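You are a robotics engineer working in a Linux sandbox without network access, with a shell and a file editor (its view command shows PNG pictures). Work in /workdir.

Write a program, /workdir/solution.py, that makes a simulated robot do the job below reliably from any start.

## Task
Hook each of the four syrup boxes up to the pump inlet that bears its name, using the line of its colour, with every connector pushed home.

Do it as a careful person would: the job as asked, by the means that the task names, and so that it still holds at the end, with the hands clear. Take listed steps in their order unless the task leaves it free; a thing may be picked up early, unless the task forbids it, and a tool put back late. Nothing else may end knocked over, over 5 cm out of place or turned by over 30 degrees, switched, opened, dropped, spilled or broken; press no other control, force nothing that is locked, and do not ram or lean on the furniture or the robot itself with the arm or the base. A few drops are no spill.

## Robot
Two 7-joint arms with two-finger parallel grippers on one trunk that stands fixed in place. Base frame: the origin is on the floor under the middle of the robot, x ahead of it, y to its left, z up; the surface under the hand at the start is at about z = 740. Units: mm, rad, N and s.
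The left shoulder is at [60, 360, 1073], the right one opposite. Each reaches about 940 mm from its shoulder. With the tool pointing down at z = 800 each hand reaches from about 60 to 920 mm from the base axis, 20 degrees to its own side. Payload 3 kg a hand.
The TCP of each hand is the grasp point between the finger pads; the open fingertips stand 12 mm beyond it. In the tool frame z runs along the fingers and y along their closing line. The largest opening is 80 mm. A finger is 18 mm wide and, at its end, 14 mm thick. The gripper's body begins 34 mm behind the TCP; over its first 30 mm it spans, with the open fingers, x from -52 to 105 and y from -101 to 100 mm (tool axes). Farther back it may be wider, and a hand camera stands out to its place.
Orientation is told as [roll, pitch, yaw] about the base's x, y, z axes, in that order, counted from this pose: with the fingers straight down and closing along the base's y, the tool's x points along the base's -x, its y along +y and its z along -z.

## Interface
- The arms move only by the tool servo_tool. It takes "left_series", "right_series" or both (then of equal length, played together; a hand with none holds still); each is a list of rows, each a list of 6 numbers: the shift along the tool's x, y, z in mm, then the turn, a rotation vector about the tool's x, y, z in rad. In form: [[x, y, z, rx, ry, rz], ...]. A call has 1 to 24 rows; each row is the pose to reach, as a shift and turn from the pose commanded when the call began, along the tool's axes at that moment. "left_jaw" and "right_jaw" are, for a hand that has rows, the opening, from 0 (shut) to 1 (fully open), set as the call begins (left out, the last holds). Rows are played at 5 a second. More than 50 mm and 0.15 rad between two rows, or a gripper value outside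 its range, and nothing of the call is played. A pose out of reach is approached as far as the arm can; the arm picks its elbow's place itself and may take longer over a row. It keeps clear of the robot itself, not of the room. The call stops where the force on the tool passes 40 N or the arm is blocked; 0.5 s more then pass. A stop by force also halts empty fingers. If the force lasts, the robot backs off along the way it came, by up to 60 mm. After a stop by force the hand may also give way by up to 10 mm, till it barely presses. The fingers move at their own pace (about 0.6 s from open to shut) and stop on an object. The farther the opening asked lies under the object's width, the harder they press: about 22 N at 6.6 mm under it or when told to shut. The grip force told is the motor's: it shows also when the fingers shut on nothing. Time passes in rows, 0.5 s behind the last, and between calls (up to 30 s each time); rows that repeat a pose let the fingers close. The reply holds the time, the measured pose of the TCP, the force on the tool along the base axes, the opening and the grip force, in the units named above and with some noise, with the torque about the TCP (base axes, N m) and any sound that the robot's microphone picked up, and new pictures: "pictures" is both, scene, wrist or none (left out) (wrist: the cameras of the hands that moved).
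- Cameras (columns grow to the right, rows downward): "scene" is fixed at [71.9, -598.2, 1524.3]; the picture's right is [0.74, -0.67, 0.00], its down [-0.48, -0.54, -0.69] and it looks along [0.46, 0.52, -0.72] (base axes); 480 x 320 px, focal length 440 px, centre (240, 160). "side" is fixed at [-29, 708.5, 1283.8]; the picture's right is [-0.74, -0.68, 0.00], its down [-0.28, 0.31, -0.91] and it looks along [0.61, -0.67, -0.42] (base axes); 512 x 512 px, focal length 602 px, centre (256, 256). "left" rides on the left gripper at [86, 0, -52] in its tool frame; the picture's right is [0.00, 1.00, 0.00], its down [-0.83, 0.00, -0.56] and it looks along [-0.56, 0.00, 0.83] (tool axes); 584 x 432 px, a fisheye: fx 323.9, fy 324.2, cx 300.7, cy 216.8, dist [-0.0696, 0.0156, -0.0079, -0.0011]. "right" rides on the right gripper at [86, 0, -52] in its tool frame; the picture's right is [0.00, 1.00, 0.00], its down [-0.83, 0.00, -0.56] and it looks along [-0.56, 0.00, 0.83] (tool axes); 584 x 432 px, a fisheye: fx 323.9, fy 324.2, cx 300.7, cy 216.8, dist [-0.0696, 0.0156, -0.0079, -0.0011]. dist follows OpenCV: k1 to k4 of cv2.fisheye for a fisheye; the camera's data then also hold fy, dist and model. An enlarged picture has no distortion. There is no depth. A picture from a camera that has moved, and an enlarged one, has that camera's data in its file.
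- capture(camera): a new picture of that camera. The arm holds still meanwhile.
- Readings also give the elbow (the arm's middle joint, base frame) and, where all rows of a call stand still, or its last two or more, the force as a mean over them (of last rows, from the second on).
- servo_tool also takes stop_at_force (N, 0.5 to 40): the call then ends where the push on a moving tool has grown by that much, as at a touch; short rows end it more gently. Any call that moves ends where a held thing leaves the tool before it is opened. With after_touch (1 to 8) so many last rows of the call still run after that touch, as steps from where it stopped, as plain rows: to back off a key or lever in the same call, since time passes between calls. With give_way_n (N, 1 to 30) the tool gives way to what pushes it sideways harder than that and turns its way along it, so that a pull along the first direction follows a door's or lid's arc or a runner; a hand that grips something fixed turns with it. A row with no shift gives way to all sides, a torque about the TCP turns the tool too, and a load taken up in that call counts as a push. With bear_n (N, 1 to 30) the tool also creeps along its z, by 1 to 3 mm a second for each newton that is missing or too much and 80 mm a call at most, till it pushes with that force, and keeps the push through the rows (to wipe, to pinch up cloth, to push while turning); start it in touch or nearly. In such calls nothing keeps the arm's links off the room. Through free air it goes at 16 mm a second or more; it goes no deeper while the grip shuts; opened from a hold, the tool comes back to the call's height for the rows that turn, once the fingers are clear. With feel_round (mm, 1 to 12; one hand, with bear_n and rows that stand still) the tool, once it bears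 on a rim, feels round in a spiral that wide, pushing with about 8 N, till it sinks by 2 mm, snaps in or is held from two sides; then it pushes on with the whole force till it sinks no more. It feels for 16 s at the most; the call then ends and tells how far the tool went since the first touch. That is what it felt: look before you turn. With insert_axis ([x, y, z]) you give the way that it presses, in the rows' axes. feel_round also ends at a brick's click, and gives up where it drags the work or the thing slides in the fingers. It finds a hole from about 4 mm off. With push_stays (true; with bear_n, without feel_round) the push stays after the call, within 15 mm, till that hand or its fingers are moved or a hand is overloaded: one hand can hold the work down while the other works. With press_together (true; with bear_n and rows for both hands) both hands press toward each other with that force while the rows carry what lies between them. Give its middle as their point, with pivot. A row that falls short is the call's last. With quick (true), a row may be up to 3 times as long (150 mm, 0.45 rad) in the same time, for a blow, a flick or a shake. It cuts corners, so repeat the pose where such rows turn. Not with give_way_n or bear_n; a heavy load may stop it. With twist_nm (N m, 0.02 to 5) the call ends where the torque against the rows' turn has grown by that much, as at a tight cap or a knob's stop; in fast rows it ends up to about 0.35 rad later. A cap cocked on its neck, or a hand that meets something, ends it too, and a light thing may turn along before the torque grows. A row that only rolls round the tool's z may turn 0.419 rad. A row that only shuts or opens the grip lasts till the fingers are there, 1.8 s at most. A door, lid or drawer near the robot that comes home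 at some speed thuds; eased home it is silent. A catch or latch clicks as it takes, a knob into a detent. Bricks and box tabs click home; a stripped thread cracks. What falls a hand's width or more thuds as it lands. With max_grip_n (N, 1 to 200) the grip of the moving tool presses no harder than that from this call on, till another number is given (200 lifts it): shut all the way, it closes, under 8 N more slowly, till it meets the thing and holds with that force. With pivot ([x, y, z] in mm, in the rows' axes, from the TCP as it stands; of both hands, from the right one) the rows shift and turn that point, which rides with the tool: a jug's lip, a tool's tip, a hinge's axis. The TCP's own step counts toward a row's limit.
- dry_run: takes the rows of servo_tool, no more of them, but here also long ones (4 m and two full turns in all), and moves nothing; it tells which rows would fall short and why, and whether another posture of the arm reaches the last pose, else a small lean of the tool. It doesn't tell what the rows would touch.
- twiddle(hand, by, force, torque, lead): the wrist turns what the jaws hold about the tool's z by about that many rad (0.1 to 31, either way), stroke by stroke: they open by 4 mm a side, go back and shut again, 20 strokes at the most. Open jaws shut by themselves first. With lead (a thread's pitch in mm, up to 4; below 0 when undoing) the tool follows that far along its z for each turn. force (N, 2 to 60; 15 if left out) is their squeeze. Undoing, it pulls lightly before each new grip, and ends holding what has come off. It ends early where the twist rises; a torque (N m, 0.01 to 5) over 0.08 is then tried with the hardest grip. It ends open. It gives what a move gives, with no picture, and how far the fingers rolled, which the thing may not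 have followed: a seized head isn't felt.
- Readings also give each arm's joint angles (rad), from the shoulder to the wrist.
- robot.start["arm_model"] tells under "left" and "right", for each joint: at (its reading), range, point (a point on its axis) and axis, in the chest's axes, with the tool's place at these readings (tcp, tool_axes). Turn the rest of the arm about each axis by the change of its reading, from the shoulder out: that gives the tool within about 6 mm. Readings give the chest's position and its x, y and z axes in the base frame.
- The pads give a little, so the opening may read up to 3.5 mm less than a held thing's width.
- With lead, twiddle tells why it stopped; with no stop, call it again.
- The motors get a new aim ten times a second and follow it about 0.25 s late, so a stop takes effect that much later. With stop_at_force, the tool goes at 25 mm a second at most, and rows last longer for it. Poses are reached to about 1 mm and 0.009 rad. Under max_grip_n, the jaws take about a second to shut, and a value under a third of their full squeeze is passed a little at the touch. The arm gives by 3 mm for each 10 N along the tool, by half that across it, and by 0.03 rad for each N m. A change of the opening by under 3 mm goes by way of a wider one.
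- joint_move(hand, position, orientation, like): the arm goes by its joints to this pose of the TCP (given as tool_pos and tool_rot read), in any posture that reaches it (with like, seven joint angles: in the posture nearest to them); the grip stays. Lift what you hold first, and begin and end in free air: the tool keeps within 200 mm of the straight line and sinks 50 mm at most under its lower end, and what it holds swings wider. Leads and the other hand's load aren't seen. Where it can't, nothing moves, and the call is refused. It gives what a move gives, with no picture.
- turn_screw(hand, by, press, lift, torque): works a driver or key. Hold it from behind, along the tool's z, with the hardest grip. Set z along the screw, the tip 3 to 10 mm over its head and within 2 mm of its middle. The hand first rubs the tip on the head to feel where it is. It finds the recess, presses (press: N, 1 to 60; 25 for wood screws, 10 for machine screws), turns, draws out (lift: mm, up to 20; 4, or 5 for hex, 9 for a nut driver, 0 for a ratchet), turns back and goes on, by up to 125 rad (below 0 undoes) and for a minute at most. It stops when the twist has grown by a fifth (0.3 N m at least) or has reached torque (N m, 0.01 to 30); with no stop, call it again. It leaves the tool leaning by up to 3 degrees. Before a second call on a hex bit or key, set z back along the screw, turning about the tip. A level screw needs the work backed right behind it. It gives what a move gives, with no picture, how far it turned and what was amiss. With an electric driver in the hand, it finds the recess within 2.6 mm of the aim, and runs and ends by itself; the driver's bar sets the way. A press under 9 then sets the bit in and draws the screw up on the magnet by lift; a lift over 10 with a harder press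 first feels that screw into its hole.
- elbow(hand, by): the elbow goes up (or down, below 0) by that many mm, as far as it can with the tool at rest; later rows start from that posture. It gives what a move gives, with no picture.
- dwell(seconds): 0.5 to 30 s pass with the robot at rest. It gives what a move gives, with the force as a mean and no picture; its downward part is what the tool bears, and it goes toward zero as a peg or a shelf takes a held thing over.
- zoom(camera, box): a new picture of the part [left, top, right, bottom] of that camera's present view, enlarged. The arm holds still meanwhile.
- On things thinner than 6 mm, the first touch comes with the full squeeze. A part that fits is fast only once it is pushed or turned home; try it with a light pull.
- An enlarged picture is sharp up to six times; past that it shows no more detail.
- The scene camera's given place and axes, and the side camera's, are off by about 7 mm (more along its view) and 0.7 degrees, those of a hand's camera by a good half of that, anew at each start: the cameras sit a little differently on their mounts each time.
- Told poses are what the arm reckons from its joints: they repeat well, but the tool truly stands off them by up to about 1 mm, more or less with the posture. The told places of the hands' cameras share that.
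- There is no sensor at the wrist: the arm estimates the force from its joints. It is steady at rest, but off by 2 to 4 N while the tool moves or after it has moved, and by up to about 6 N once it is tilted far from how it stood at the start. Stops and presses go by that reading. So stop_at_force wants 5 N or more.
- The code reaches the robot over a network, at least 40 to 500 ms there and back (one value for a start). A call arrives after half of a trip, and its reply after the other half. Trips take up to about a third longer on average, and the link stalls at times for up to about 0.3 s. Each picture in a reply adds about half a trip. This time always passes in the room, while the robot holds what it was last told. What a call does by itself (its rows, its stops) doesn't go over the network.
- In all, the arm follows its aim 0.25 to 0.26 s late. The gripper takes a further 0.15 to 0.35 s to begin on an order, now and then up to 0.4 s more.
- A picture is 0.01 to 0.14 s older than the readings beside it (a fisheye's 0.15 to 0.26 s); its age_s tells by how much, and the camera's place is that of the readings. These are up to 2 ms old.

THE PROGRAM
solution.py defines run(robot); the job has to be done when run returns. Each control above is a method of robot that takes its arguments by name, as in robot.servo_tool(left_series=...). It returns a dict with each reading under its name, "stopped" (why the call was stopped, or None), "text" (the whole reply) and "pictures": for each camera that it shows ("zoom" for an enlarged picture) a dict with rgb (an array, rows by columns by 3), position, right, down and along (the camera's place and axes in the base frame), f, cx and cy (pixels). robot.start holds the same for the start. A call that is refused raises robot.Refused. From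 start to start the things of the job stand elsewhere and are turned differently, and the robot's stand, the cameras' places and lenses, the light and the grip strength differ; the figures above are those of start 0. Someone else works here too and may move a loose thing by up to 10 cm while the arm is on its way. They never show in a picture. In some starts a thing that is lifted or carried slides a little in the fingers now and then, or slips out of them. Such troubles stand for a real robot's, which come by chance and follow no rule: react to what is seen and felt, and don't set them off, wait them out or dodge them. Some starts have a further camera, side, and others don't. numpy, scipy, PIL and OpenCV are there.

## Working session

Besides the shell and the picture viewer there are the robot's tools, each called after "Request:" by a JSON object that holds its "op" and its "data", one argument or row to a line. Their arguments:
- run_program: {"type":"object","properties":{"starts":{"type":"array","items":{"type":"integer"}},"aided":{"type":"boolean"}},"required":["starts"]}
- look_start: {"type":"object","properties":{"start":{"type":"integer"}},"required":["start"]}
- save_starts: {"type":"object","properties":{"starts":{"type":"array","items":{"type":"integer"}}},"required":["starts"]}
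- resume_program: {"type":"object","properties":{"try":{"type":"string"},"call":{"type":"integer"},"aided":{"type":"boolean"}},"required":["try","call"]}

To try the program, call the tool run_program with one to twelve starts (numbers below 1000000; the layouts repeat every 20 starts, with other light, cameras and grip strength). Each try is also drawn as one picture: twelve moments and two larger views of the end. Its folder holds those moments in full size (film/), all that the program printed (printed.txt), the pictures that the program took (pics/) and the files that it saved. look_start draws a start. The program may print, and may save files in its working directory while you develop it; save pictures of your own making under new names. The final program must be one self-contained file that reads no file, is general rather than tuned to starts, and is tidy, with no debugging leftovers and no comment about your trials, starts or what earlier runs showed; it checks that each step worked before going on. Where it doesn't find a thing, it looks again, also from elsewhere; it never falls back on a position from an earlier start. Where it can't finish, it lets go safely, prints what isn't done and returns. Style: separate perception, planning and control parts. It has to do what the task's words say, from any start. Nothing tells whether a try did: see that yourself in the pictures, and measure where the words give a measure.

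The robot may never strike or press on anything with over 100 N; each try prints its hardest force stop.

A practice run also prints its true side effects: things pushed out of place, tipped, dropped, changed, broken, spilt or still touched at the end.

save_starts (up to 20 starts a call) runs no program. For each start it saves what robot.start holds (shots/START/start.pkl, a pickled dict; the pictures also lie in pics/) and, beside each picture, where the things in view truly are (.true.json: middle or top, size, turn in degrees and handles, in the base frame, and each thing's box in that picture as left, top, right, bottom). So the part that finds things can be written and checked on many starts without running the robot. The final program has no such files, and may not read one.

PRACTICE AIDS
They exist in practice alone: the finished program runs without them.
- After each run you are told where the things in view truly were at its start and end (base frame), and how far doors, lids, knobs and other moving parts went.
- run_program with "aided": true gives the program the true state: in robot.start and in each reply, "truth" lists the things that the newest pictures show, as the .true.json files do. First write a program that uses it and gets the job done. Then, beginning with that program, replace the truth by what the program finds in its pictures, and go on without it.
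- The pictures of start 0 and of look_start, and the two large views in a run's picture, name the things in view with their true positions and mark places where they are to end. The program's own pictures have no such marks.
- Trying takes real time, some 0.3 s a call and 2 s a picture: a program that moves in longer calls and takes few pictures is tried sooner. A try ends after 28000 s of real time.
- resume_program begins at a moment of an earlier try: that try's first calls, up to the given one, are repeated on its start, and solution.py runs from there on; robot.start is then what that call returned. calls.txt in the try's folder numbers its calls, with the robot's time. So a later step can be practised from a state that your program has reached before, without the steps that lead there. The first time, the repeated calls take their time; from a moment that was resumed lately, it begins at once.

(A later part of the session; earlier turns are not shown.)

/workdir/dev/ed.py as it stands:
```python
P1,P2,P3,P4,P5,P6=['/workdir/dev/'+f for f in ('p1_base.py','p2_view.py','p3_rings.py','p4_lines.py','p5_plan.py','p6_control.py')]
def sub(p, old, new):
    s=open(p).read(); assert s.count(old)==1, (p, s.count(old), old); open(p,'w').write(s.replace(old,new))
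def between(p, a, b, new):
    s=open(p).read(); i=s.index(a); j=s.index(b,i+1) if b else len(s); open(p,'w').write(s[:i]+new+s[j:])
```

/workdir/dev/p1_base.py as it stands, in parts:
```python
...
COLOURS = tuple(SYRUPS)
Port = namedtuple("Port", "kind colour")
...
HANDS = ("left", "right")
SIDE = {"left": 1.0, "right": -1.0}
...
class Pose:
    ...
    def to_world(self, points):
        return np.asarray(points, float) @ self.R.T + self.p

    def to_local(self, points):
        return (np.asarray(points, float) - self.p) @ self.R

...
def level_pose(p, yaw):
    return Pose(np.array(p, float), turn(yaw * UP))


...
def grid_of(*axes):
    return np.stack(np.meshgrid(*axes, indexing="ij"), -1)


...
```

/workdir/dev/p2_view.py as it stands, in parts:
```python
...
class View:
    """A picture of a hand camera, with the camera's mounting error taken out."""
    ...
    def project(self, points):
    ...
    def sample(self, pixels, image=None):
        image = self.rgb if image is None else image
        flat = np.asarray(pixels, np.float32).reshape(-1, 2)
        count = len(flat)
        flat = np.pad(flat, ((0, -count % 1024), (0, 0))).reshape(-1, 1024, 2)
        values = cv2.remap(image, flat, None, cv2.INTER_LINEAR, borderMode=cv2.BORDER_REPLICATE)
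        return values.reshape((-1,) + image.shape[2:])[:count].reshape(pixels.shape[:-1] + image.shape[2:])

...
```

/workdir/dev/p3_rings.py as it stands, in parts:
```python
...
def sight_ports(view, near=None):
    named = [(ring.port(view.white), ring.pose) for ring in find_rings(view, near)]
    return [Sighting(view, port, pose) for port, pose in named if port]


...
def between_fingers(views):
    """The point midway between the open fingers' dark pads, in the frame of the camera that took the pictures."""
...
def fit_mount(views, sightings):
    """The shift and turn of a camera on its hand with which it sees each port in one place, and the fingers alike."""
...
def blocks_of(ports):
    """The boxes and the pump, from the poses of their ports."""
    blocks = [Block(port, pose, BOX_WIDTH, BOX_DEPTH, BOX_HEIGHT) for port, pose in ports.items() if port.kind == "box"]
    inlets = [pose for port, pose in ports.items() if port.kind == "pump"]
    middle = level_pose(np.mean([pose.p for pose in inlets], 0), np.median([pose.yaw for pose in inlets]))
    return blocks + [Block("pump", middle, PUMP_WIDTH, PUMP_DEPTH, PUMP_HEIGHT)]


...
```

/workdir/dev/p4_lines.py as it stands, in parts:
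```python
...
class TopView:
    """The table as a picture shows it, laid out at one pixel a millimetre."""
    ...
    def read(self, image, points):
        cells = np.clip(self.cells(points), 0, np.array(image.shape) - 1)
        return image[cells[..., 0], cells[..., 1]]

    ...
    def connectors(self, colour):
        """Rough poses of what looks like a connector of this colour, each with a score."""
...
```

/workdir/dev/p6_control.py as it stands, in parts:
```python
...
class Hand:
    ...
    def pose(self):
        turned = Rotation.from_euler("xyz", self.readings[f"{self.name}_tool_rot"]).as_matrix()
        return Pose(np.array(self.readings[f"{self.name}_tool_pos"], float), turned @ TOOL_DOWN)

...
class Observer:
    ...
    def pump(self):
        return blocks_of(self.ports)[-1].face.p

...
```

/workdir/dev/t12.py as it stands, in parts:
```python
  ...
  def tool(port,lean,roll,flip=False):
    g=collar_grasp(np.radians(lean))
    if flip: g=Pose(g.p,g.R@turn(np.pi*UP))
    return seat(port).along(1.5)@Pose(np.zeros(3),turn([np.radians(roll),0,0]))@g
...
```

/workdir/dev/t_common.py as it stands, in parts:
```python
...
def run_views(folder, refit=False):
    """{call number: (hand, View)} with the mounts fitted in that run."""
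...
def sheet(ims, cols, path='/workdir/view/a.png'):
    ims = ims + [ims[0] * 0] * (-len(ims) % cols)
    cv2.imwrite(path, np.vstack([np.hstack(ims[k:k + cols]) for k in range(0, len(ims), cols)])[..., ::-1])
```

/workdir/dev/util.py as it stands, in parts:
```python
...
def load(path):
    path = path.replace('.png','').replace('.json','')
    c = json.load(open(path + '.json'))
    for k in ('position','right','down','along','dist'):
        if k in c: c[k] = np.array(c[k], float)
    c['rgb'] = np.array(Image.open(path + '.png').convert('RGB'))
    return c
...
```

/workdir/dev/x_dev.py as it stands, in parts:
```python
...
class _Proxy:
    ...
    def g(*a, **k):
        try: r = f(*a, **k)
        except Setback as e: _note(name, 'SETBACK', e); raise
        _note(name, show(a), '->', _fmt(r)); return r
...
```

View /workdir/view/a.png

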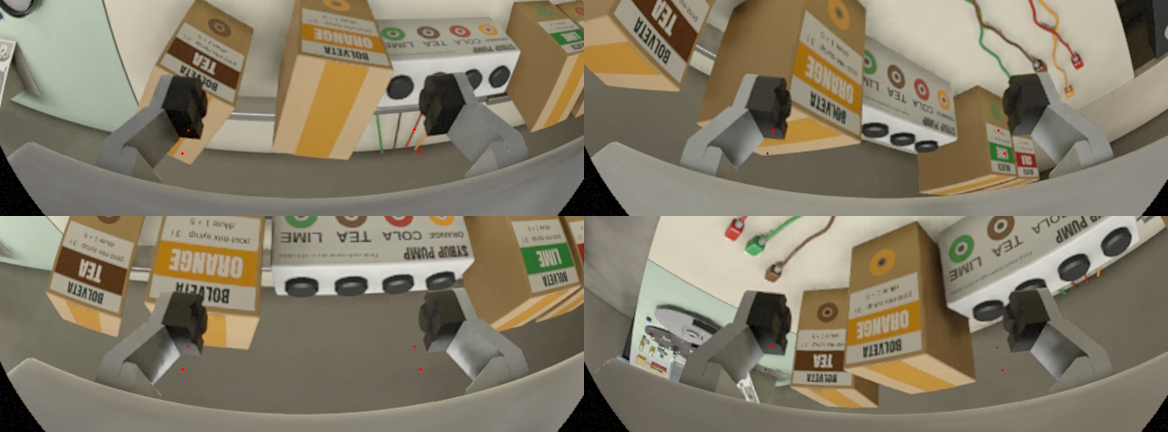

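```bash
cd /workdir/dev && cat > /tmp/edit2.py <<'EOF'
import sys; sys.path.insert(0, '/workdir/dev')
from ed import *
between(P3, 'def between_fingers(', 'def fit_mount(', '''def between_fingers(views):
    """The point midway between the open fingers' dark pads, in the frame of the camera that took the pictures."""
    view, brightest = views[0], np.max([view.rgb.mean(-1) for view in views], 0)
    step, heights = 0.2, np.arange(-20.0, 45.0, 0.5)
    outward = grid_of(-9.0, np.arange(22.0, 58.0, step), heights)[0]
    greys = np.array([view.sample(view.project(view.tool.to_world(outward * [1, side, 1])), brightest) for side in (-1, 1)])
    shade = np.maximum.accumulate(np.clip((np.percentile(greys, 3) + 45.0 - greys) / 25.0, 0, 1), axis=1)
    edges, on_pads = step * (1 - shade).sum(1), shade[:, -1].min(0) > 0.95
    middle = [-9.0, np.median((edges[1] - edges[0])[on_pads]) / 2, np.median(heights[on_pads])]
    return view.camera.to_local(view.tool.to_world(middle))


''')
EOF
python3 /tmp/edit2.py; cat > t36.py <<'EOF'
exec(open('/workdir/dev/t_common.py').read())
np.set_printoptions(precision=2)
ims=[]
for f in sys.argv[1:]:
    V = run_views(f); cal = pickle.load(open(f'/workdir/runs/{f}/log.pkl','rb'))[2]
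    for h in HANDS:
        vs = [View(v.picture, v.tool, np.zeros(6), v.white) for k,(hh,v) in sorted(V.items())[:8] if hh==h]
        mid = between_fingers(vs); v = vs[0]
        S = sum((sight_ports(v) for v in vs), []); m = fit_mount(vs, S)
        print(f, h, 'old', cal[h][0][:3], 'new', m[:3], np.degrees(m[3:]), 'between', v.tool.to_local(v.camera.to_world(mid)))
        im = (255*(np.max([w.rgb for w in vs],0)/255)**0.6).astype(np.uint8).copy()
        u = v.project(v.camera.to_world(mid))
        for d in (-110,0,110): cv2.line(im, (int(round(u[0]+d)), int(u[1]-30)), (int(round(u[0]+d)), int(u[1]+30)), (255,0,0), 1)
        ims.append(im[270:400,140:460])
sheet(ims, 4)
EOF
python3 t36.py 015_start22 015_start21 015_start24 015_start20 015_start31 015_start37 013_start11 013_start0 013_start2 013_start8
```

```text
015_start22 left old [-1.02 -2.03  4.88] new [-1.07 -1.87  4.86] [-0.23  0.16  0.16] between [-9.    1.94  6.  ]
015_start22 right old [ 3.53  4.79 -9.8 ] new [ 1.44 -4.01 -9.35] [0.18 0.17 0.3 ] between [-9.    4.72 17.75]
015_start21 left old [-0.33 -1.14 -3.14] new [-0.47 -0.88 -3.09] [-0.16  0.13 -0.26] between [-9.    0.23 12.25]
015_start21 right old [ 8.56  0.   -2.49] new [ 8.52 -0.07 -2.51] [ 0.53 -0.01  0.28] between [-9.    1.09  6.25]
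015_start24 left old [-5.05  0.51  7.89] new [-5.13  0.68  7.92] [ 0.11  0.16 -0.05] between [-9.   -0.67  4.  ]
015_start24 right old [-0.85 -3.96  1.42] new [-0.98 -4.17  1.43] [-0.19 -0.25  0.09] between [-9.    4.12  9.25]
015_start20 left old [-3.26  0.3   1.04] new [-3.26  0.32  1.04] [-0.41 -0.11 -0.15] between [-9.  -1.  11.5]
015_start20 right old [ 9.23  0.03 -4.21] new [ 9.23  0.   -4.21] [ 0.03  0.38 -0.08] between [-9.   -0.1   7.75]
015_start31 left old [-4.24  0.76 13.45] new [-4.29  0.93 13.44] [-0.05  0.06 -0.16] between [-9.   -1.19 -3.25]
015_start31 right old [-0.6   0.91 -0.36] new [-0.66  0.7  -0.36] [-0.03 -0.36  0.08] between [-9.  -0.6 11. ]
015_start37 left old [-1.65  1.25  6.57] new [-1.69  1.32  6.57] [ 0.67 -0.14  0.03] between [-9.   -0.63  4.75]
015_start37 right old [ 3.04  2.95 -3.71] new [ 3.08  3.01 -3.72] [-0.23 -0.19  0.22] between [-9.   -2.87 12.  ]
013_start11 left old [ 1.18  1.44 -1.17] new [ 1.61  0.04 -1.17] [0.05 0.17 0.12] between [-9.    0.24 10.  ]
013_start11 right old [-5.46 -3.46  4.37] new [-3.69 -0.32  3.76] [ 0.29 -0.2  -0.52] between [-9.   -0.27  9.75]
013_start0 left old [-1.01  0.1  -0.56] new [-1.03 -0.48 -0.54] [-0.53 -0.36  0.2 ] between [-9.    0.22 13.  ]
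013_start0 right old [ 0.79 -3.85 -1.68] new [ 0.84 -2.24 -1.43] [-0.02  0.05 -0.25] between [-9.    1.79 10.25]
013_start2 left old [ 5.28  0.88 -3.59] new [ 4.86  2.06 -3.78] [-0.2   0.03 -0.33] between [-9.   -2.85  9.25]
013_start2 right old [-4.9   2.24  3.71] new [-5.36  0.35  3.93] [0.25 0.16 0.29] between [-9.    0.42  8.25]
013_start8 left old [ 2.82 -1.13 -2.07] new [ 2.73 -0.82 -2.09] [-0.25 -0.13  0.32] between [-9.    1.09 10.5 ]
013_start8 right old [ 1.1  -3.61 -3.54] new [ 0.89 -4.84 -3.57] [-0.01  0.04 -0.3 ] between [-9.    4.34 12.75]
```

View /workdir/view/a.png

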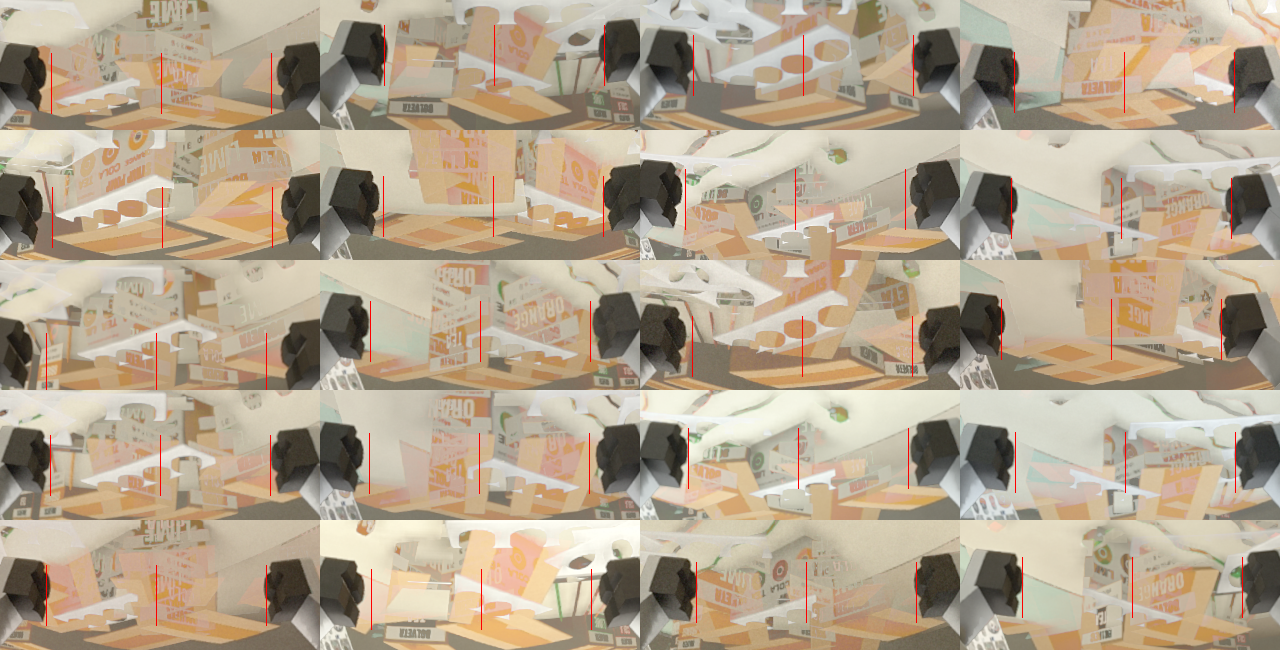

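```bash
cd /workdir && cat > dev/tr.sh <<'EOF'
#!/bin/sh
# tr.sh folder : condensed story of a run
grep -E "(plug|shift|drag|nudge) SETBACK|^ *[0-9]+ (gap|choose|find_box|real)|STOP.*(force on the tool (passed|was)|blocked)|HEARD (pop|thud)" /workdir/runs/$1/trace.txt | sed -E 's/stopped in row/row/; s/: the force on the tool changed by as much as was asked//; s/ p-?0\.0 r-?0//g; s/ 751\.0//g; s/ 790\.0//g; s/Connector\(//; s/P\(-2[0-9.]+ 0.0 [0-9.]+ y180.0 p(-[0-9]+)\.0 r180\)/lean\1/; s/P\([-0-9. ]+ y(-?[0-9]+)\.0 p(-?[0-9]+)\.0 r180\) P\([-0-9. ]+ y[-0-9.]+ p[-0-9.]+ r180\)/pinch\1,\2/; s/\.[0-9]([ )])/\1/g' | cut -c1-${2:-190}
EOF
dev/tr.sh 015_start21
```

```text
 33 choose  -> [right Plug(pump:red red P(332 -287 y-90)) lean-23 0.00)]
 65 plug SETBACK the connector didn't click home
 75 choose  -> [right Plug(pump:red red P(380 -305 y-81)) lean-23 0.00)]
 98 gap  -> 2.28
106 choose  -> [left Shift(pump:brown brown P(482 249 y84)) pinch90,-20 P(398 221 y102))]
129 choose  -> [right Shift(pump:green green P(439 -101 y-90)) pinch-90,-10 P(355 -101 y-105))]
152 choose  -> [left Plug(pump:brown brown P(392 233 y108)) lean-15 0.00)]
179 gap  -> 1.07
187 choose  -> [right Shift(pump:green green P(355 -102 y-105)) pinch-90,-10 P(355 -130 y-103))]
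210 choose  -> [right Plug(pump:green green P(353 -131 y-96)) lean-23 0.00)]
234 gap  -> 1.62
240 choose  -> [left Shift(pump:orange orange P(242 382 y96)) pinch90,30 P(242 256 y100))]
264 choose  -> [right Plug(pump:orange orange P(245 260 y96)) lean-23 0.00)]
289 gap  -> 2.32
297 choose  -> [right Shift(box:brown brown P(478 -357 y-99)) pinch-90,-20 P(338 -203 y-134))]
334 choose  -> [left Plug(box:brown brown P(337 -263 y-174)) lean-19 0.44)]
361 gap  -> 1.91
371 choose  -> [right Plug(box:orange orange P(293 -271 y-72)) lean-27 0.00)]
395 gap  -> 1.20
401 choose  -> [left Shift(box:red red P(346 338 y66)) pinch90,10 P(402 380 y61))]
422 choose  -> [left Shift(box:green green P(463 410 y72)) pinch90,-20 P(393 284 y81))]
485 choose  -> [right Drag(box:red red P(504 79 y21)) P(381 49 753 y-176 p0 r180) P(292 39 756 y-176 p0 r180))]
492   servo r t1186 n5 {'stop_at_force': 15.0} p [368  48 788.5] r [ 0 -0  3.9] F [ 1  1 -0.3] w 7 HEARD pop STOP row 2 (right hand); the commanded pose now l
494 drag SETBACK the right hand was row 2 (right hand)
570 choose  -> [left Plug(box:green green P(434 342 y36)) lean-31 0.52)]
575 plug SETBACK the left hand fell short
583 choose  -> [left Shift(box:red red P(366 334 y51)) pinch90,0 P(436 432 y51))]
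604 choose  -> [left Plug(box:green green P(442 355 y27)) lean-19 0.00)]
629 gap  -> 0.97
635 choose  -> [left Plug(box:red red P(437 431 y51)) lean-23 -0.17)]
660 gap  -> 1.39
665 gap  -> 0.62
667 gap  -> 0.38
669 gap  -> 0.77
671 gap  -> 0.93
676 gap  -> 4.07
686 gap  -> 3.82
688 gap  -> 0.86
690 gap  -> 1.28
694 gap  -> None
700 choose  -> [right Shift(pump:brown brown P(183 -96 y93)) pinch90,10 P(253 2 y83))]
702 shift SETBACK the brown connector is not where it was
708 choose  -> [left Drag(pump:brown brown P(503 91 y-117)) P(402 98 753 y171 p0 r180) P(312 101 756 y171 p0 r180))]
715   servo l t1626 n5 {'stop_at_force': 15.0} p [312 101 766.1] r [-0  0 -9.3] F [-0  0  0.6] w 4 HEARD pop 
726 choose  -> [left Shift(pump:brown brown P(415 97 y-18)) pinch-90,-10 P(415 69 y-23))]
728 shift SETBACK the brown connector lies otherwise than it seemed to
738 choose  -> [right Plug(pump:brown brown P(415 98 y-18)) lean-23 0.00)]
740 plug SETBACK the brown connector lies otherwise than it seemed to
748 choose  -> [left Drag(pump:brown brown P(415 97 y-18)) P(364 105 753 y-179 p0 r180) P(274 112 756 y-179 p0 r180))]
757 drag SETBACK the left hand was row 5 (left hand)
758   servo l t1726 n6  p [309 111 893.1] r [-1 -2  1.3] F [ 6 -0  0.6] w 22  STOP row 5 (left hand): the force on the tool passed its limit at 46 N (the readings are from after the 
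759   servo l t1728 n3  p [325 112 924.1] r [-2.  -3  1.2] F [ 9.  -0 -2.4] w 22  STOP row 3 (left hand): the force on the tool passed its limit at 50 N (the readings are from after the 
769 choose  -> [left Plug(pump:brown brown P(276 169 y42)) lean-23 0.00)]
796 gap  -> 1.28
805 gap  -> None
807 gap  -> 2.24
809 gap  -> 3.33
811 gap  -> 1.11
816 gap  -> 3.57
818 gap  -> 1.60
820 gap  -> 3.33
822 gap  -> 3.16
830 choose  -> [left Shift(pump:red red P(413 89 y-42)) pinch-90,-10 P(385 61 y-50))]
855 choose  -> [left Shift(pump:red red P(386 63 y-45)) pinch-90,-10 P(414 91 y-37))]
882 choose  -> [left Shift(pump:red red P(420 86 y-39)) pinch-90,-10 P(392 58 y-47))]
907 choose  -> [left Shift(pump:red red P(392 59 y-45)) pinch-90,0 P(406 101 y-36))]
933 choose  -> [left Shift(pump:red red P(410 95 y-39)) pinch-90,-10 P(382 67 y-47))]
958 choose  -> [right Plug(pump:red red P(383 69 y-42)) lean-23 0.00)]
982 gap  -> 2.24
989 gap  -> -0.13
991 gap  -> 1.89
993 gap  -> 3.33
995 gap  -> 1.07
1000 gap  -> 3.59
1002 gap  -> 1.70
1004 gap  -> 3.52
1006 gap  -> 3.12
1013 real 3276 s, cpu 84 s
```

View /workdir/runs/015_start21/film.png

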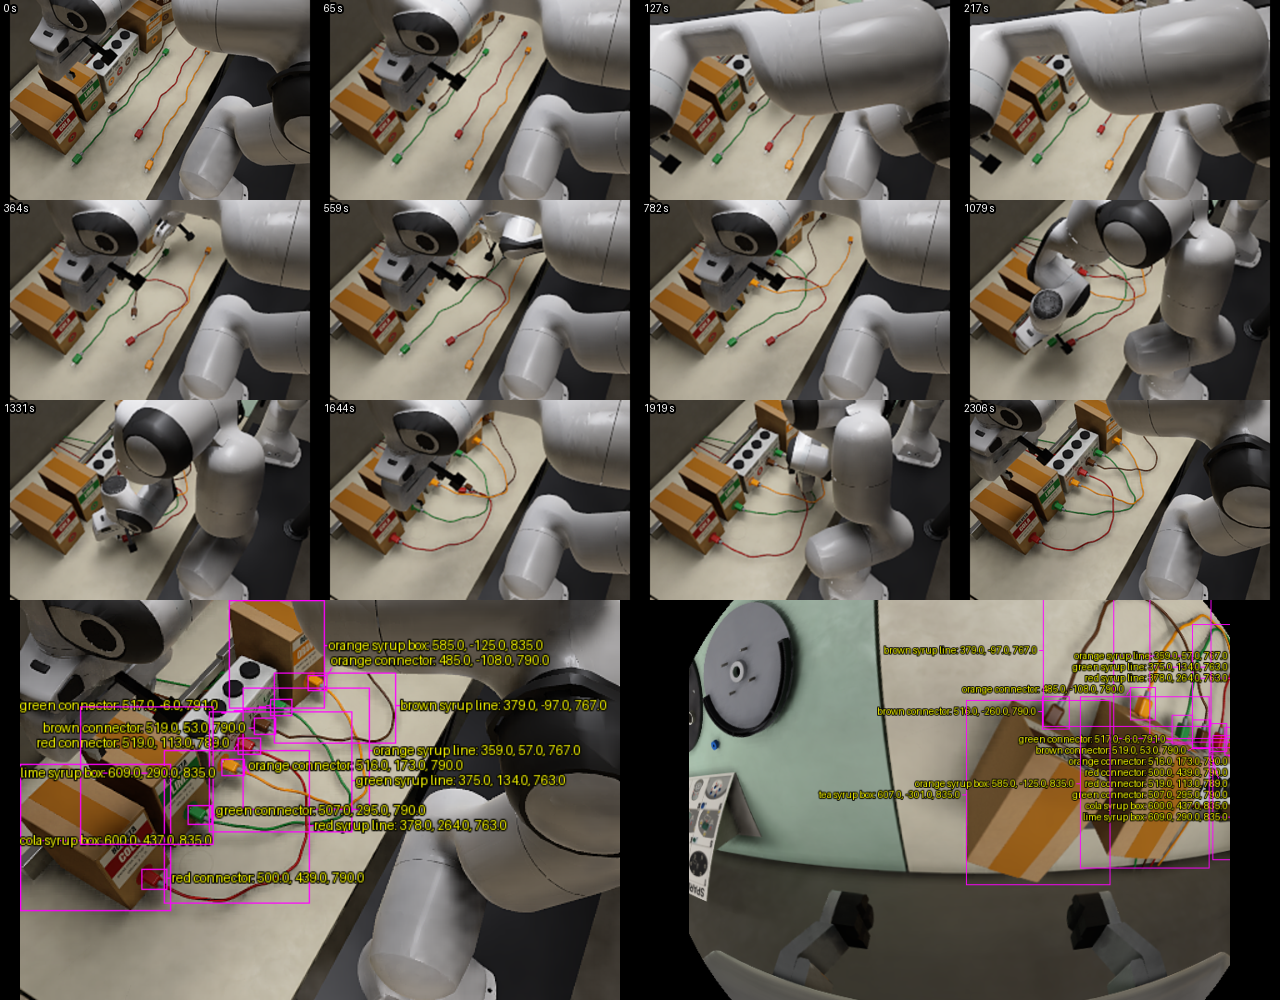

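```bash
cd /workdir && grep -nE "scene|capture" runs/015_start21/trace.txt | awk '$2>=415 && $2<=720' | cut -c1-200; awk '$1>=745 && $1<=762' runs/015_start21/trace.txt | cut -c1-190; cat > dev/t38.py <<'EOF'
exec(open('/workdir/dev/t_common.py').read())
def ports_of(f):
    L = open(f'/workdir/runs/{f}/trace.txt').read()
    l = next(l for l in L.split('\n') if ' ports ' in l)
    return {Port(k, c): level_pose([float(x), float(y), 790], np.radians(float(a))) for k, c, x, y, a in re.findall(r'(\w+):(\w+) P\((\S+) (\S+) \S+ y(\S+) ', l)}
PAL = np.array([[0,200,0],[120,60,20],[255,0,0],[255,170,0],[235,235,235]], np.uint8)
def tops_of(f, V, calls):
    ports = ports_of(f); pump = blocks_of(ports)[-1].face.p
    xs, ys = pump[0] + np.arange(-380.0, 100.0), pump[1] + np.arange(-370.0, 370.0)
    return {V[c][0]: TopView(V[c][1], xs, ys + 300*SIDE[V[c][0]], blocks_of(ports)) for c in calls}
def show(top):
    rgb = top.view.sample(top.view.project(top.points)).astype(np.uint8)
    return np.vstack([rgb[::-1, ::-1][60:420], PAL[top.colours][::-1, ::-1][60:420]])
if __name__ == '__main__':
    f = sys.argv[1]; V = run_views(f); calls = [int(a) for a in sys.argv[2:]]
    tops = tops_of(f, V, calls)
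    for h, t in tops.items():
        for c in COLOURS: print(h, c, [(round(s,2), g.pose.p[:2].round().tolist(), round(np.degrees(g.pose.yaw))) for s, g in t.connectors(c) if s > 0.8])
    sheet([show(t) for t in tops.values()], 2)
EOF
```

```text
745   servo r t1685 n4 {'right_jaw': 1.0} p [ 338.8 -216.9 1127.1] r [ 0.   8.  -0.3] F [-0.1  0.3 -2. ] w 80.0  
746   capture {'camera': 'left'} 
747   capture {'camera': 'right'} 
747 scene  -> Scene(brown 416 97 y-18)
748   dry left every row is in reach
748 choose  -> [left Drag(pump:brown Connector(brown P(415.7 97.0 751.0 y-18.0 p0.0 r0)) P(364.2 105.8 753.5 y-179.5 p0.0 r180) P(274.4 112.7 756.5 y-179.5 p0.0 r180))]
749   servo l t1691 n8 {'left_jaw': 0.3} p [363.  105.6 984.7] r [0.1 0.  0.3] F [-1.7  0.3 -0.2] w 23.6  
750   servo l t1700 n6 {'stop_at_force': 15.0} p [365.5 105.6 783.4] r [ 0.  -0.1  0.3] F [-1.2 -0.3 -0.4] w 23.6  
751   servo l t1702 n3 {'stop_at_force': 12.0} p [364.8 105.8 765.5] r [ 0.  -0.1  0.8] F [-1.2 -0.3  0.8] w 23.6  
752   servo l t1704 n8 {'stop_at_force': 7.0} p [364.2 106.  753.3] r [ 0.  -0.1  0.8] F [-0.8 -0.2  0.9] w 23.6  
753   servo l t1707 n3 {'left_jaw': 0.0} p [364.4 106.1 753.4] r [-0.1 -0.1  0.8] F [-1.1 -0.1  0.4] w 5.6  
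754   dry left every row is in reach
755   servo l t1714 n5 {'stop_at_force': 15.0} p [288.9 109.8 791.5] r [-0.4 -0.2  0.9] F [ 6.6 -0.8 -1.4] w 5.6  STOP stopped in row 5 (left hand): the force on the tool changed by as much 
756   servo l t1720 n23 {'stop_at_force': 7.0} p [291.5 110.  759.7] r [-0.7 -0.4  1.2] F [4.8 0.6 2. ] w 5.6  STOP stopped in row 23 (left hand): the force on the tool changed by as much as
757   servo l t1722 n3 {'left_jaw': 0.3} p [293.8 110.1 760.6] r [-0.6 -0.4  1.1] F [ 1.9  0.6 -0.1] w 21.1  
757 drag SETBACK the left hand was stopped in row 5 (left hand): the force on the tool changed by as much as was asked
758   servo l t1726 n6  p [309.5 111.4 893.1] r [-1.2 -2.2  1.3] F [ 6.8 -0.5  0.6] w 22.3  STOP stopped in row 5 (left hand): the force on the tool passed its limit at 46 N (the readings ar
759   servo l t1728 n3  p [325.7 112.7 924.1] r [-2.  -3.5  1.2] F [ 9.  -0.2 -2.4] w 22.0  STOP stopped in row 3 (left hand): the force on the tool passed its limit at 50 N (the readings ar
760   servo l t1731 n2 {'stop_at_force': 15.0} p [345.5 100.2 947.2] r [-1.2 -2.   0.1] F [ 5.4  1.8 -7.3] w 20.8  STOP stopped in row 2 (left hand): the force on the tool changed by as much
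761   servo l t1735 n2 {'stop_at_force': 15.0} p [382.8  64.9 988.2] r [0.3 0.1 0.1] F [-1.4  0.1 -1.1] w 21.7  
762   servo l t1737 n2  p [ 382.3   65.6 1060.2] r [0.2 0.  0.1] F [ 0.  -0.8 -0.7] w 21.7  
```

```bash
cd /workdir/dev && cat > joints.py <<'EOF'
import pickle, sys, numpy as np
np.set_printoptions(precision=2, suppress=True, linewidth=200)
f, a, b = sys.argv[1], int(sys.argv[2]), int(sys.argv[3])
start, log = pickle.load(open(f'/workdir/runs/{f}/log.pkl', 'rb'))[:2]
if len(sys.argv) > 4: print([j['range'] for j in start['arm_model']['left']['joints']] if 'joints' in start['arm_model']['left'] else start['arm_model']['left'])
for i in range(a - 1, b):
    n, kw, rep = log[i]
    h = 'left' if 'left_series' in kw or kw.get('hand') == 'left' else 'right'
    if h + '_tool_pos' in rep: print(i + 1, n[:5], h[0], np.array(rep[h + '_tool_pos']).round(), np.degrees(rep[h + '_tool_rot']).round(), 'q', np.array(rep[h + '_joint angles']), 'el', np.array(rep[h + '_elbow']).round(), (rep['stopped'] or '')[:30])
EOF
python3 joints.py 015_start21 742 764 r | cut -c1-400; grep -n "servo l" ../runs/015_start24/trace.txt | awk '$2>=505 && $2<=545' | cut -c1-150 | head -20;  python3 joints.py 015_start24 505 535
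```

```text
{'at': [0.02723, -0.54856, 0.0, 2.45289, -0.00035, 1.23726, 0.02758], 'range': [[-2.86234, 2.86234], [-1.72788, 1.72788], [-2.86234, 2.86234], [0.10472, 3.03687], [-2.86234, 2.86234], [-0.57596, 3.12414], [-3.64774, 2.07694]], 'point': [[60.0, 360.0, 0.0], [60.0, 360.0, 0.0], [-104.7, 364.5, 269.6], [-34.4, 362.6, 312.7], [355.3, 352.0, 264.9], [355.3, 352.0, 264.9], [443.3, 349.6, 157.9]], 'axis'
742 servo l [ 339.  383. 1127.] [-0.  8.  0.] q [-0.07 -0.8  -0.    2.6  -0.01  1.49 -0.07] el [-110.  348. 1352.] 
743 servo r [ 480.   78. 1060.] [  0.  15. -18.] q [0.24 0.3  0.56 1.74 0.08 1.26 1.07] el [ 205. -279. 1355.] 
744 joint r [ 339. -217. 1126.] [0. 8. 0.] q [ 0.12 -0.72  0.25  2.54  0.21  1.45  0.26] el [ -91. -358. 1363.] 
745 servo r [ 339. -217. 1127.] [ 0.  8. -0.] q [ 0.12 -0.72  0.25  2.54  0.21  1.45  0.27] el [ -91. -358. 1363.] 
749 servo l [363. 106. 985.] [0. 0. 0.] q [ 0.16 -0.39  0.56  2.67  0.27  0.83  0.5 ] el [  -1.  326. 1392.] 
750 servo l [366. 106. 783.] [ 0. -0.  0.] q [ 0.19  0.31  0.38  2.67 -0.56  0.21  1.11] el [ 220.  298. 1351.] 
751 servo l [365. 106. 766.] [ 0. -0.  1.] q [ 0.27  0.37  0.28  2.65 -0.64  0.17  1.19] el [ 234.  287. 1340.] 
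752 servo l [364. 106. 753.] [ 0. -0.  1.] q [ 0.33  0.41  0.22  2.63 -0.69  0.14  1.23] el [ 242.  279. 1332.] 
753 servo l [364. 106. 753.] [-0. -0.  1.] q [ 0.33  0.41  0.22  2.63 -0.68  0.14  1.22] el [ 242.  279. 1332.] 
755 servo l [289. 110. 792.] [-0. -0.  1.] q [ 0.3   0.18  0.38  2.86 -0.57  0.12  1.25] el [ 178.  291. 1370.] stopped in row 5 (left hand): 
756 servo l [292. 110. 760.] [-1. -0.  1.] q [ 0.57  0.32  0.06  2.79 -0.81  0.02  1.46] el [ 207.  260. 1347.] stopped in row 23 (left hand):
757 servo l [294. 110. 761.] [-1. -0.  1.] q [ 0.55  0.32  0.08  2.79 -0.8   0.03  1.44] el [ 207.  262. 1348.] 
758 servo l [310. 111. 893.] [-1. -2.  1.] q [ 0.23 -0.28  0.64  2.89  0.35  0.46  0.57] el [  25.  317. 1395.] stopped in row 5 (left hand): 
759 servo l [326. 113. 924.] [-2. -3.  1.] q [ 0.24 -0.37  0.59  2.86  0.35  0.55  0.53] el [   1.  327. 1392.] stopped in row 3 (left hand): 
760 servo l [346. 100. 947.] [-1. -2.  0.] q [ 0.2  -0.35  0.58  2.76  0.29  0.66  0.53] el [   8.  324. 1393.] stopped in row 2 (left hand): 
761 servo l [383.  65. 988.] [0. 0. 0.] q [ 0.15 -0.25  0.6   2.54  0.19  0.83  0.6 ] el [  40.  316. 1396.] 
762 servo l [ 382.   66. 1060.] [0. 0. 0.] q [ 0.17 -0.38  0.54  2.44  0.22  1.04  0.57] el [   3.  326. 1393.] 
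763 joint l [ 339.  384. 1127.] [0. 8. 0.] q [-0.07 -0.81 -0.    2.61 -0.01  1.48 -0.07] el [-111.  347. 1351.] 
764 servo l [ 339.  382. 1127.] [0. 8. 0.] q [-0.07 -0.81  0.    2.61 -0.01  1.48 -0.07] el [-111.  347. 1351.] 
505 servo l [473.   2. 796.] [  0. -31.   0.] q [ 1.37  0.78 -0.46  1.87  2.64 -0.31 -1.6 ] el [ 152.   98. 1245.] 
506 servo l [488.   2. 798.] [  1. -31.   0.] q [ 1.28  0.79 -0.39  1.82  2.57 -0.36 -1.58] el [ 169.  103. 1242.] stopped in row 3 (left hand): 
507 servo l [488.   2. 798.] [  1. -31.   0.] q [ 1.28  0.79 -0.39  1.82  2.56 -0.36 -1.58] el [ 169.  103. 1242.] 
508 servo l [483.   2. 828.] [  1. -31.   0.] q [ 1.27  0.71 -0.37  1.85  2.54 -0.4  -1.59] el [ 167.  117. 1263.] 
509 servo l [482.   3. 946.] [  1. -31.   0.] q [ 1.38  0.52 -0.58  1.81  2.86 -0.57 -2.01] el [ 145.  156. 1313.] 
510 servo l [482.   4. 954.] [  0. -32.   0.] q [ 1.39  0.49 -0.59  1.82  2.84 -0.57 -2.  ] el [ 142.  161. 1319.] 
511 servo l [483.   4. 954.] [  0. -31.   0.] q [ 1.38  0.49 -0.57  1.81  2.85 -0.57 -2.02] el [ 145.  162. 1319.] 
512 servo l [483.   4. 954.] [ -1. -31.   0.] q [ 1.36  0.49 -0.56  1.81  2.86 -0.57 -2.03] el [ 147.  164. 1319.] 
513 servo l [485.   5. 954.] [ -1. -30.  -0.] q [ 1.34  0.48 -0.55  1.81  2.86 -0.57 -2.05] el [ 150.  166. 1320.] 
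515 servo l [485.   6. 963.] [ -1. -30.   0.] q [ 1.34  0.46 -0.55  1.82  2.85 -0.58 -2.05] el [ 149.  172. 1325.] 
516 servo l [484.   7. 973.] [ -2. -31.   0.] q [ 1.35  0.43 -0.55  1.83  2.83 -0.58 -2.04] el [ 145.  178. 1330.] 
517 servo l [484.   9. 981.] [ -2. -31.   0.] q [ 1.36  0.41 -0.56  1.84  2.82 -0.58 -2.03] el [ 142.  183. 1335.] 
518 servo l [484.  10. 989.] [ -3. -32.   0.] q [ 1.41  0.4  -0.62  1.85  2.85 -0.57 -2.06] el [ 137.  185. 1338.] 
519 servo l [484.  10. 989.] [ -3. -32.   0.] q [ 1.41  0.4  -0.62  1.85  2.85 -0.57 -2.06] el [ 137.  185. 1338.] 
520 servo l [484.  10. 989.] [ -3. -32.   0.] q [ 1.39  0.4  -0.61  1.84  2.86 -0.58 -2.08] el [ 139.  186. 1338.] 
521 servo l [476.  28. 995.] [ -4. -30.   1.] q [ 1.38  0.33 -0.6   1.91  2.85 -0.57 -2.09] el [ 137.  205. 1350.] 
522 joint r [ 338. -266. 1127.] [-0.  8.  0.] q [ 0.13 -0.77  0.14  2.58  0.12  1.46  0.19] el [-102. -369. 1357.] 
523 servo r [ 338. -267. 1127.] [-0.  8. -0.] q [ 0.12 -0.77  0.14  2.58  0.12  1.46  0.2 ] el [-101. -369. 1357.] 
526 servo l [335. 283. 990.] [ -1. -19.  -1.] q [ 0.52 -0.4  -0.07  2.68  2.85 -0.56 -2.48] el [  23.  388. 1396.] 
528 servo l [335. 284. 991.] [ -1. -19.  -1.] q [ 0.53 -0.39 -0.09  2.67  2.85 -0.58 -2.49] el [  25.  389. 1396.] 
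529 servo l [335. 284. 991.] [ -1. -19.  -1.] q [ 0.53 -0.39 -0.09  2.67  2.85 -0.58 -2.49] el [  25.  389. 1396.] 
530 servo l [336. 282. 991.] [ -1. -19.  -1.] q [ 0.53 -0.39 -0.09  2.66  2.85 -0.57 -2.49] el [  26.  388. 1397.] 
531 servo l [337. 283. 991.] [ -1. -19.  -1.] q [ 0.53 -0.39 -0.09  2.66  2.85 -0.57 -2.49] el [  27.  388. 1397.] 
532 servo l [337. 283. 991.] [ -1. -19.  -1.] q [ 0.53 -0.39 -0.09  2.66  2.85 -0.57 -2.49] el [  27.  388. 1397.] 
534 servo r [ 354. -249.  988.] [  0.  15. -15.] q [ 0.09 -0.49  0.2   2.75  0.25  1.12  0.38] el [ -20. -351. 1390.] 
```

```bash
cd /workdir && grep -E "scene|capture" runs/015_start21/trace.txt | awk '$1>=415 && $1<=720' | cut -c1-200; cat dev/kin.py
```

```text
420   capture {'camera': 'left'} 
421   capture {'camera': 'right'} 
421 scene  -> Scene(green 464 410 y72; red 405 380 y60)
443   capture {'camera': 'left'} 
444   capture {'camera': 'right'} 
444 scene  -> Scene(green 406 287 y102; red 505 79 y21)
504   capture {'camera': 'left'} 
505   capture {'camera': 'right'} 
505 scene  -> Scene(green 435 342 y36; red 507 78 y6)
581   capture {'camera': 'left'} 
582   capture {'camera': 'right'} 
582 scene  -> Scene(green 433 341 y33; red 367 334 y51)
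602   capture {'camera': 'left'} 
603   capture {'camera': 'right'} 
603 scene  -> Scene(green 443 355 y27; red 439 432 y51)
633   capture {'camera': 'left'} 
634   capture {'camera': 'right'} 
634 scene  -> Scene(red 438 431 y51)
698   capture {'camera': 'left'} 
699   capture {'camera': 'right'} 
699 scene  -> Scene(brown 184 -96 y93)
706   capture {'camera': 'left'} 
707   capture {'camera': 'right'} 
707 scene  -> Scene(brown 504 91 y-117)
import numpy as np
from lib0 import *
LO = np.array([-2.862, -1.728, -2.862, 0.105, -2.862, -0.576, -3.648]); HI = np.array([2.862, 1.728, 2.862, 3.037, 2.862, 3.124, 2.077])
def Rz(a):
    a = np.asarray(a, float); c, s, o = np.cos(a), np.sin(a), np.zeros_like(a)
    return np.stack([c, -s, o, s, c, o, o, o, o + 1], -1).reshape(a.shape + (3, 3))
def Ry(a):
    a = np.asarray(a, float); c, s, o = np.cos(a), np.sin(a), np.zeros_like(a)
    return np.stack([c, o, s, o, o + 1, o, -s, o, c], -1).reshape(a.shape + (3, 3))
A = np.array([82.5, 0, 316.]); B = np.array([-82.5, 0, 384.]); C = np.array([-88., 0, 207]); S = np.array([60, -360, 1073.])
M = np.diag([1., -1, 1])
def fk(q, hand='right'):
    R3 = Rz(q[0]) @ Ry(q[1]) @ Rz(q[2]); R4 = R3 @ Ry(q[3]); R6 = R4 @ Rz(q[4]) @ Ry(q[5])
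    p = S + R3 @ A + R4 @ B + R6 @ C; R = R6 @ Rz(q[6])
    return (M @ p, M @ R @ M) if hand == 'left' else (p, R)
def ik(p, R, hand='right', n=180):
    if hand == 'left': p, R = M @ p, M @ R @ M
    q7 = np.linspace(LO[6], HI[6], n)
    R6 = R @ Rz(-q7); v = p - R6 @ C - S
    a, b = np.linalg.norm(A), np.linalg.norm(B)
    with np.errstate(invalid='ignore'):
        q4 = np.arctan2(A[0], A[2]) - np.arctan2(B[0], B[2]) + np.arccos(((v * v).sum(1) - a * a - b * b) / (2 * a * b))
        v4 = Ry(-q4) @ A + B; v6 = np.einsum('nji,nj->ni', R6, v)
        out = []
        for sg in (1, -1):
            q6 = -np.arctan2(v6[:, 0], v6[:, 2]) + sg * np.arccos(v4[:, 2] / np.hypot(v6[:, 0], v6[:, 2]))
            q6 = (q6 + 1.8) % (2 * np.pi) - 1.8
            w = np.einsum('nij,nj->ni', Ry(q6), v6)
            q5 = np.arctan2(0 * q4, v4[:, 0]) - np.arctan2(w[:, 1], w[:, 0]); q5 = (q5 + np.pi) % (2 * np.pi) - np.pi
            R3 = R6 @ Ry(-q6) @ Rz(-q5) @ Ry(-q4)
            for s2 in (1, -1):
                q2 = s2 * np.arccos(R3[:, 2, 2]); q1 = np.arctan2(s2 * R3[:, 1, 2], s2 * R3[:, 0, 2]); q3 = np.arctan2(s2 * R3[:, 2, 1], -s2 * R3[:, 2, 0])
                out.append(np.c_[q1, q2, q3, q4, q5, q6, q7, S + R3 @ A, S + v])
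    o = np.concatenate(out); return o[~np.isnan(o).any(1)]
def margin(o): return np.minimum(o[:, :7] - LO, HI - o[:, :7]).min(1)
```

```bash
cd /workdir/dev && python3 t38.py 015_start21 443 444
```

```text
left green [(np.float64(2.43), [406.0, 287.0], 102)]
left brown [(np.float64(1.44), [499.0, 13.0], -21), (np.float64(1.21), [428.0, 39.0], 0)]
left red [(np.float64(1.17), [505.0, 79.0], 21)]
left orange []
right green [(np.float64(1.29), [347.0, 26.0], 156)]
right brown [(np.float64(1.92), [184.0, -85.0], 90), (np.float64(1.6), [187.0, -151.0], -96)]
right red []
right orange [(np.float64(1.52), [375.0, 152.0], 39)]
```

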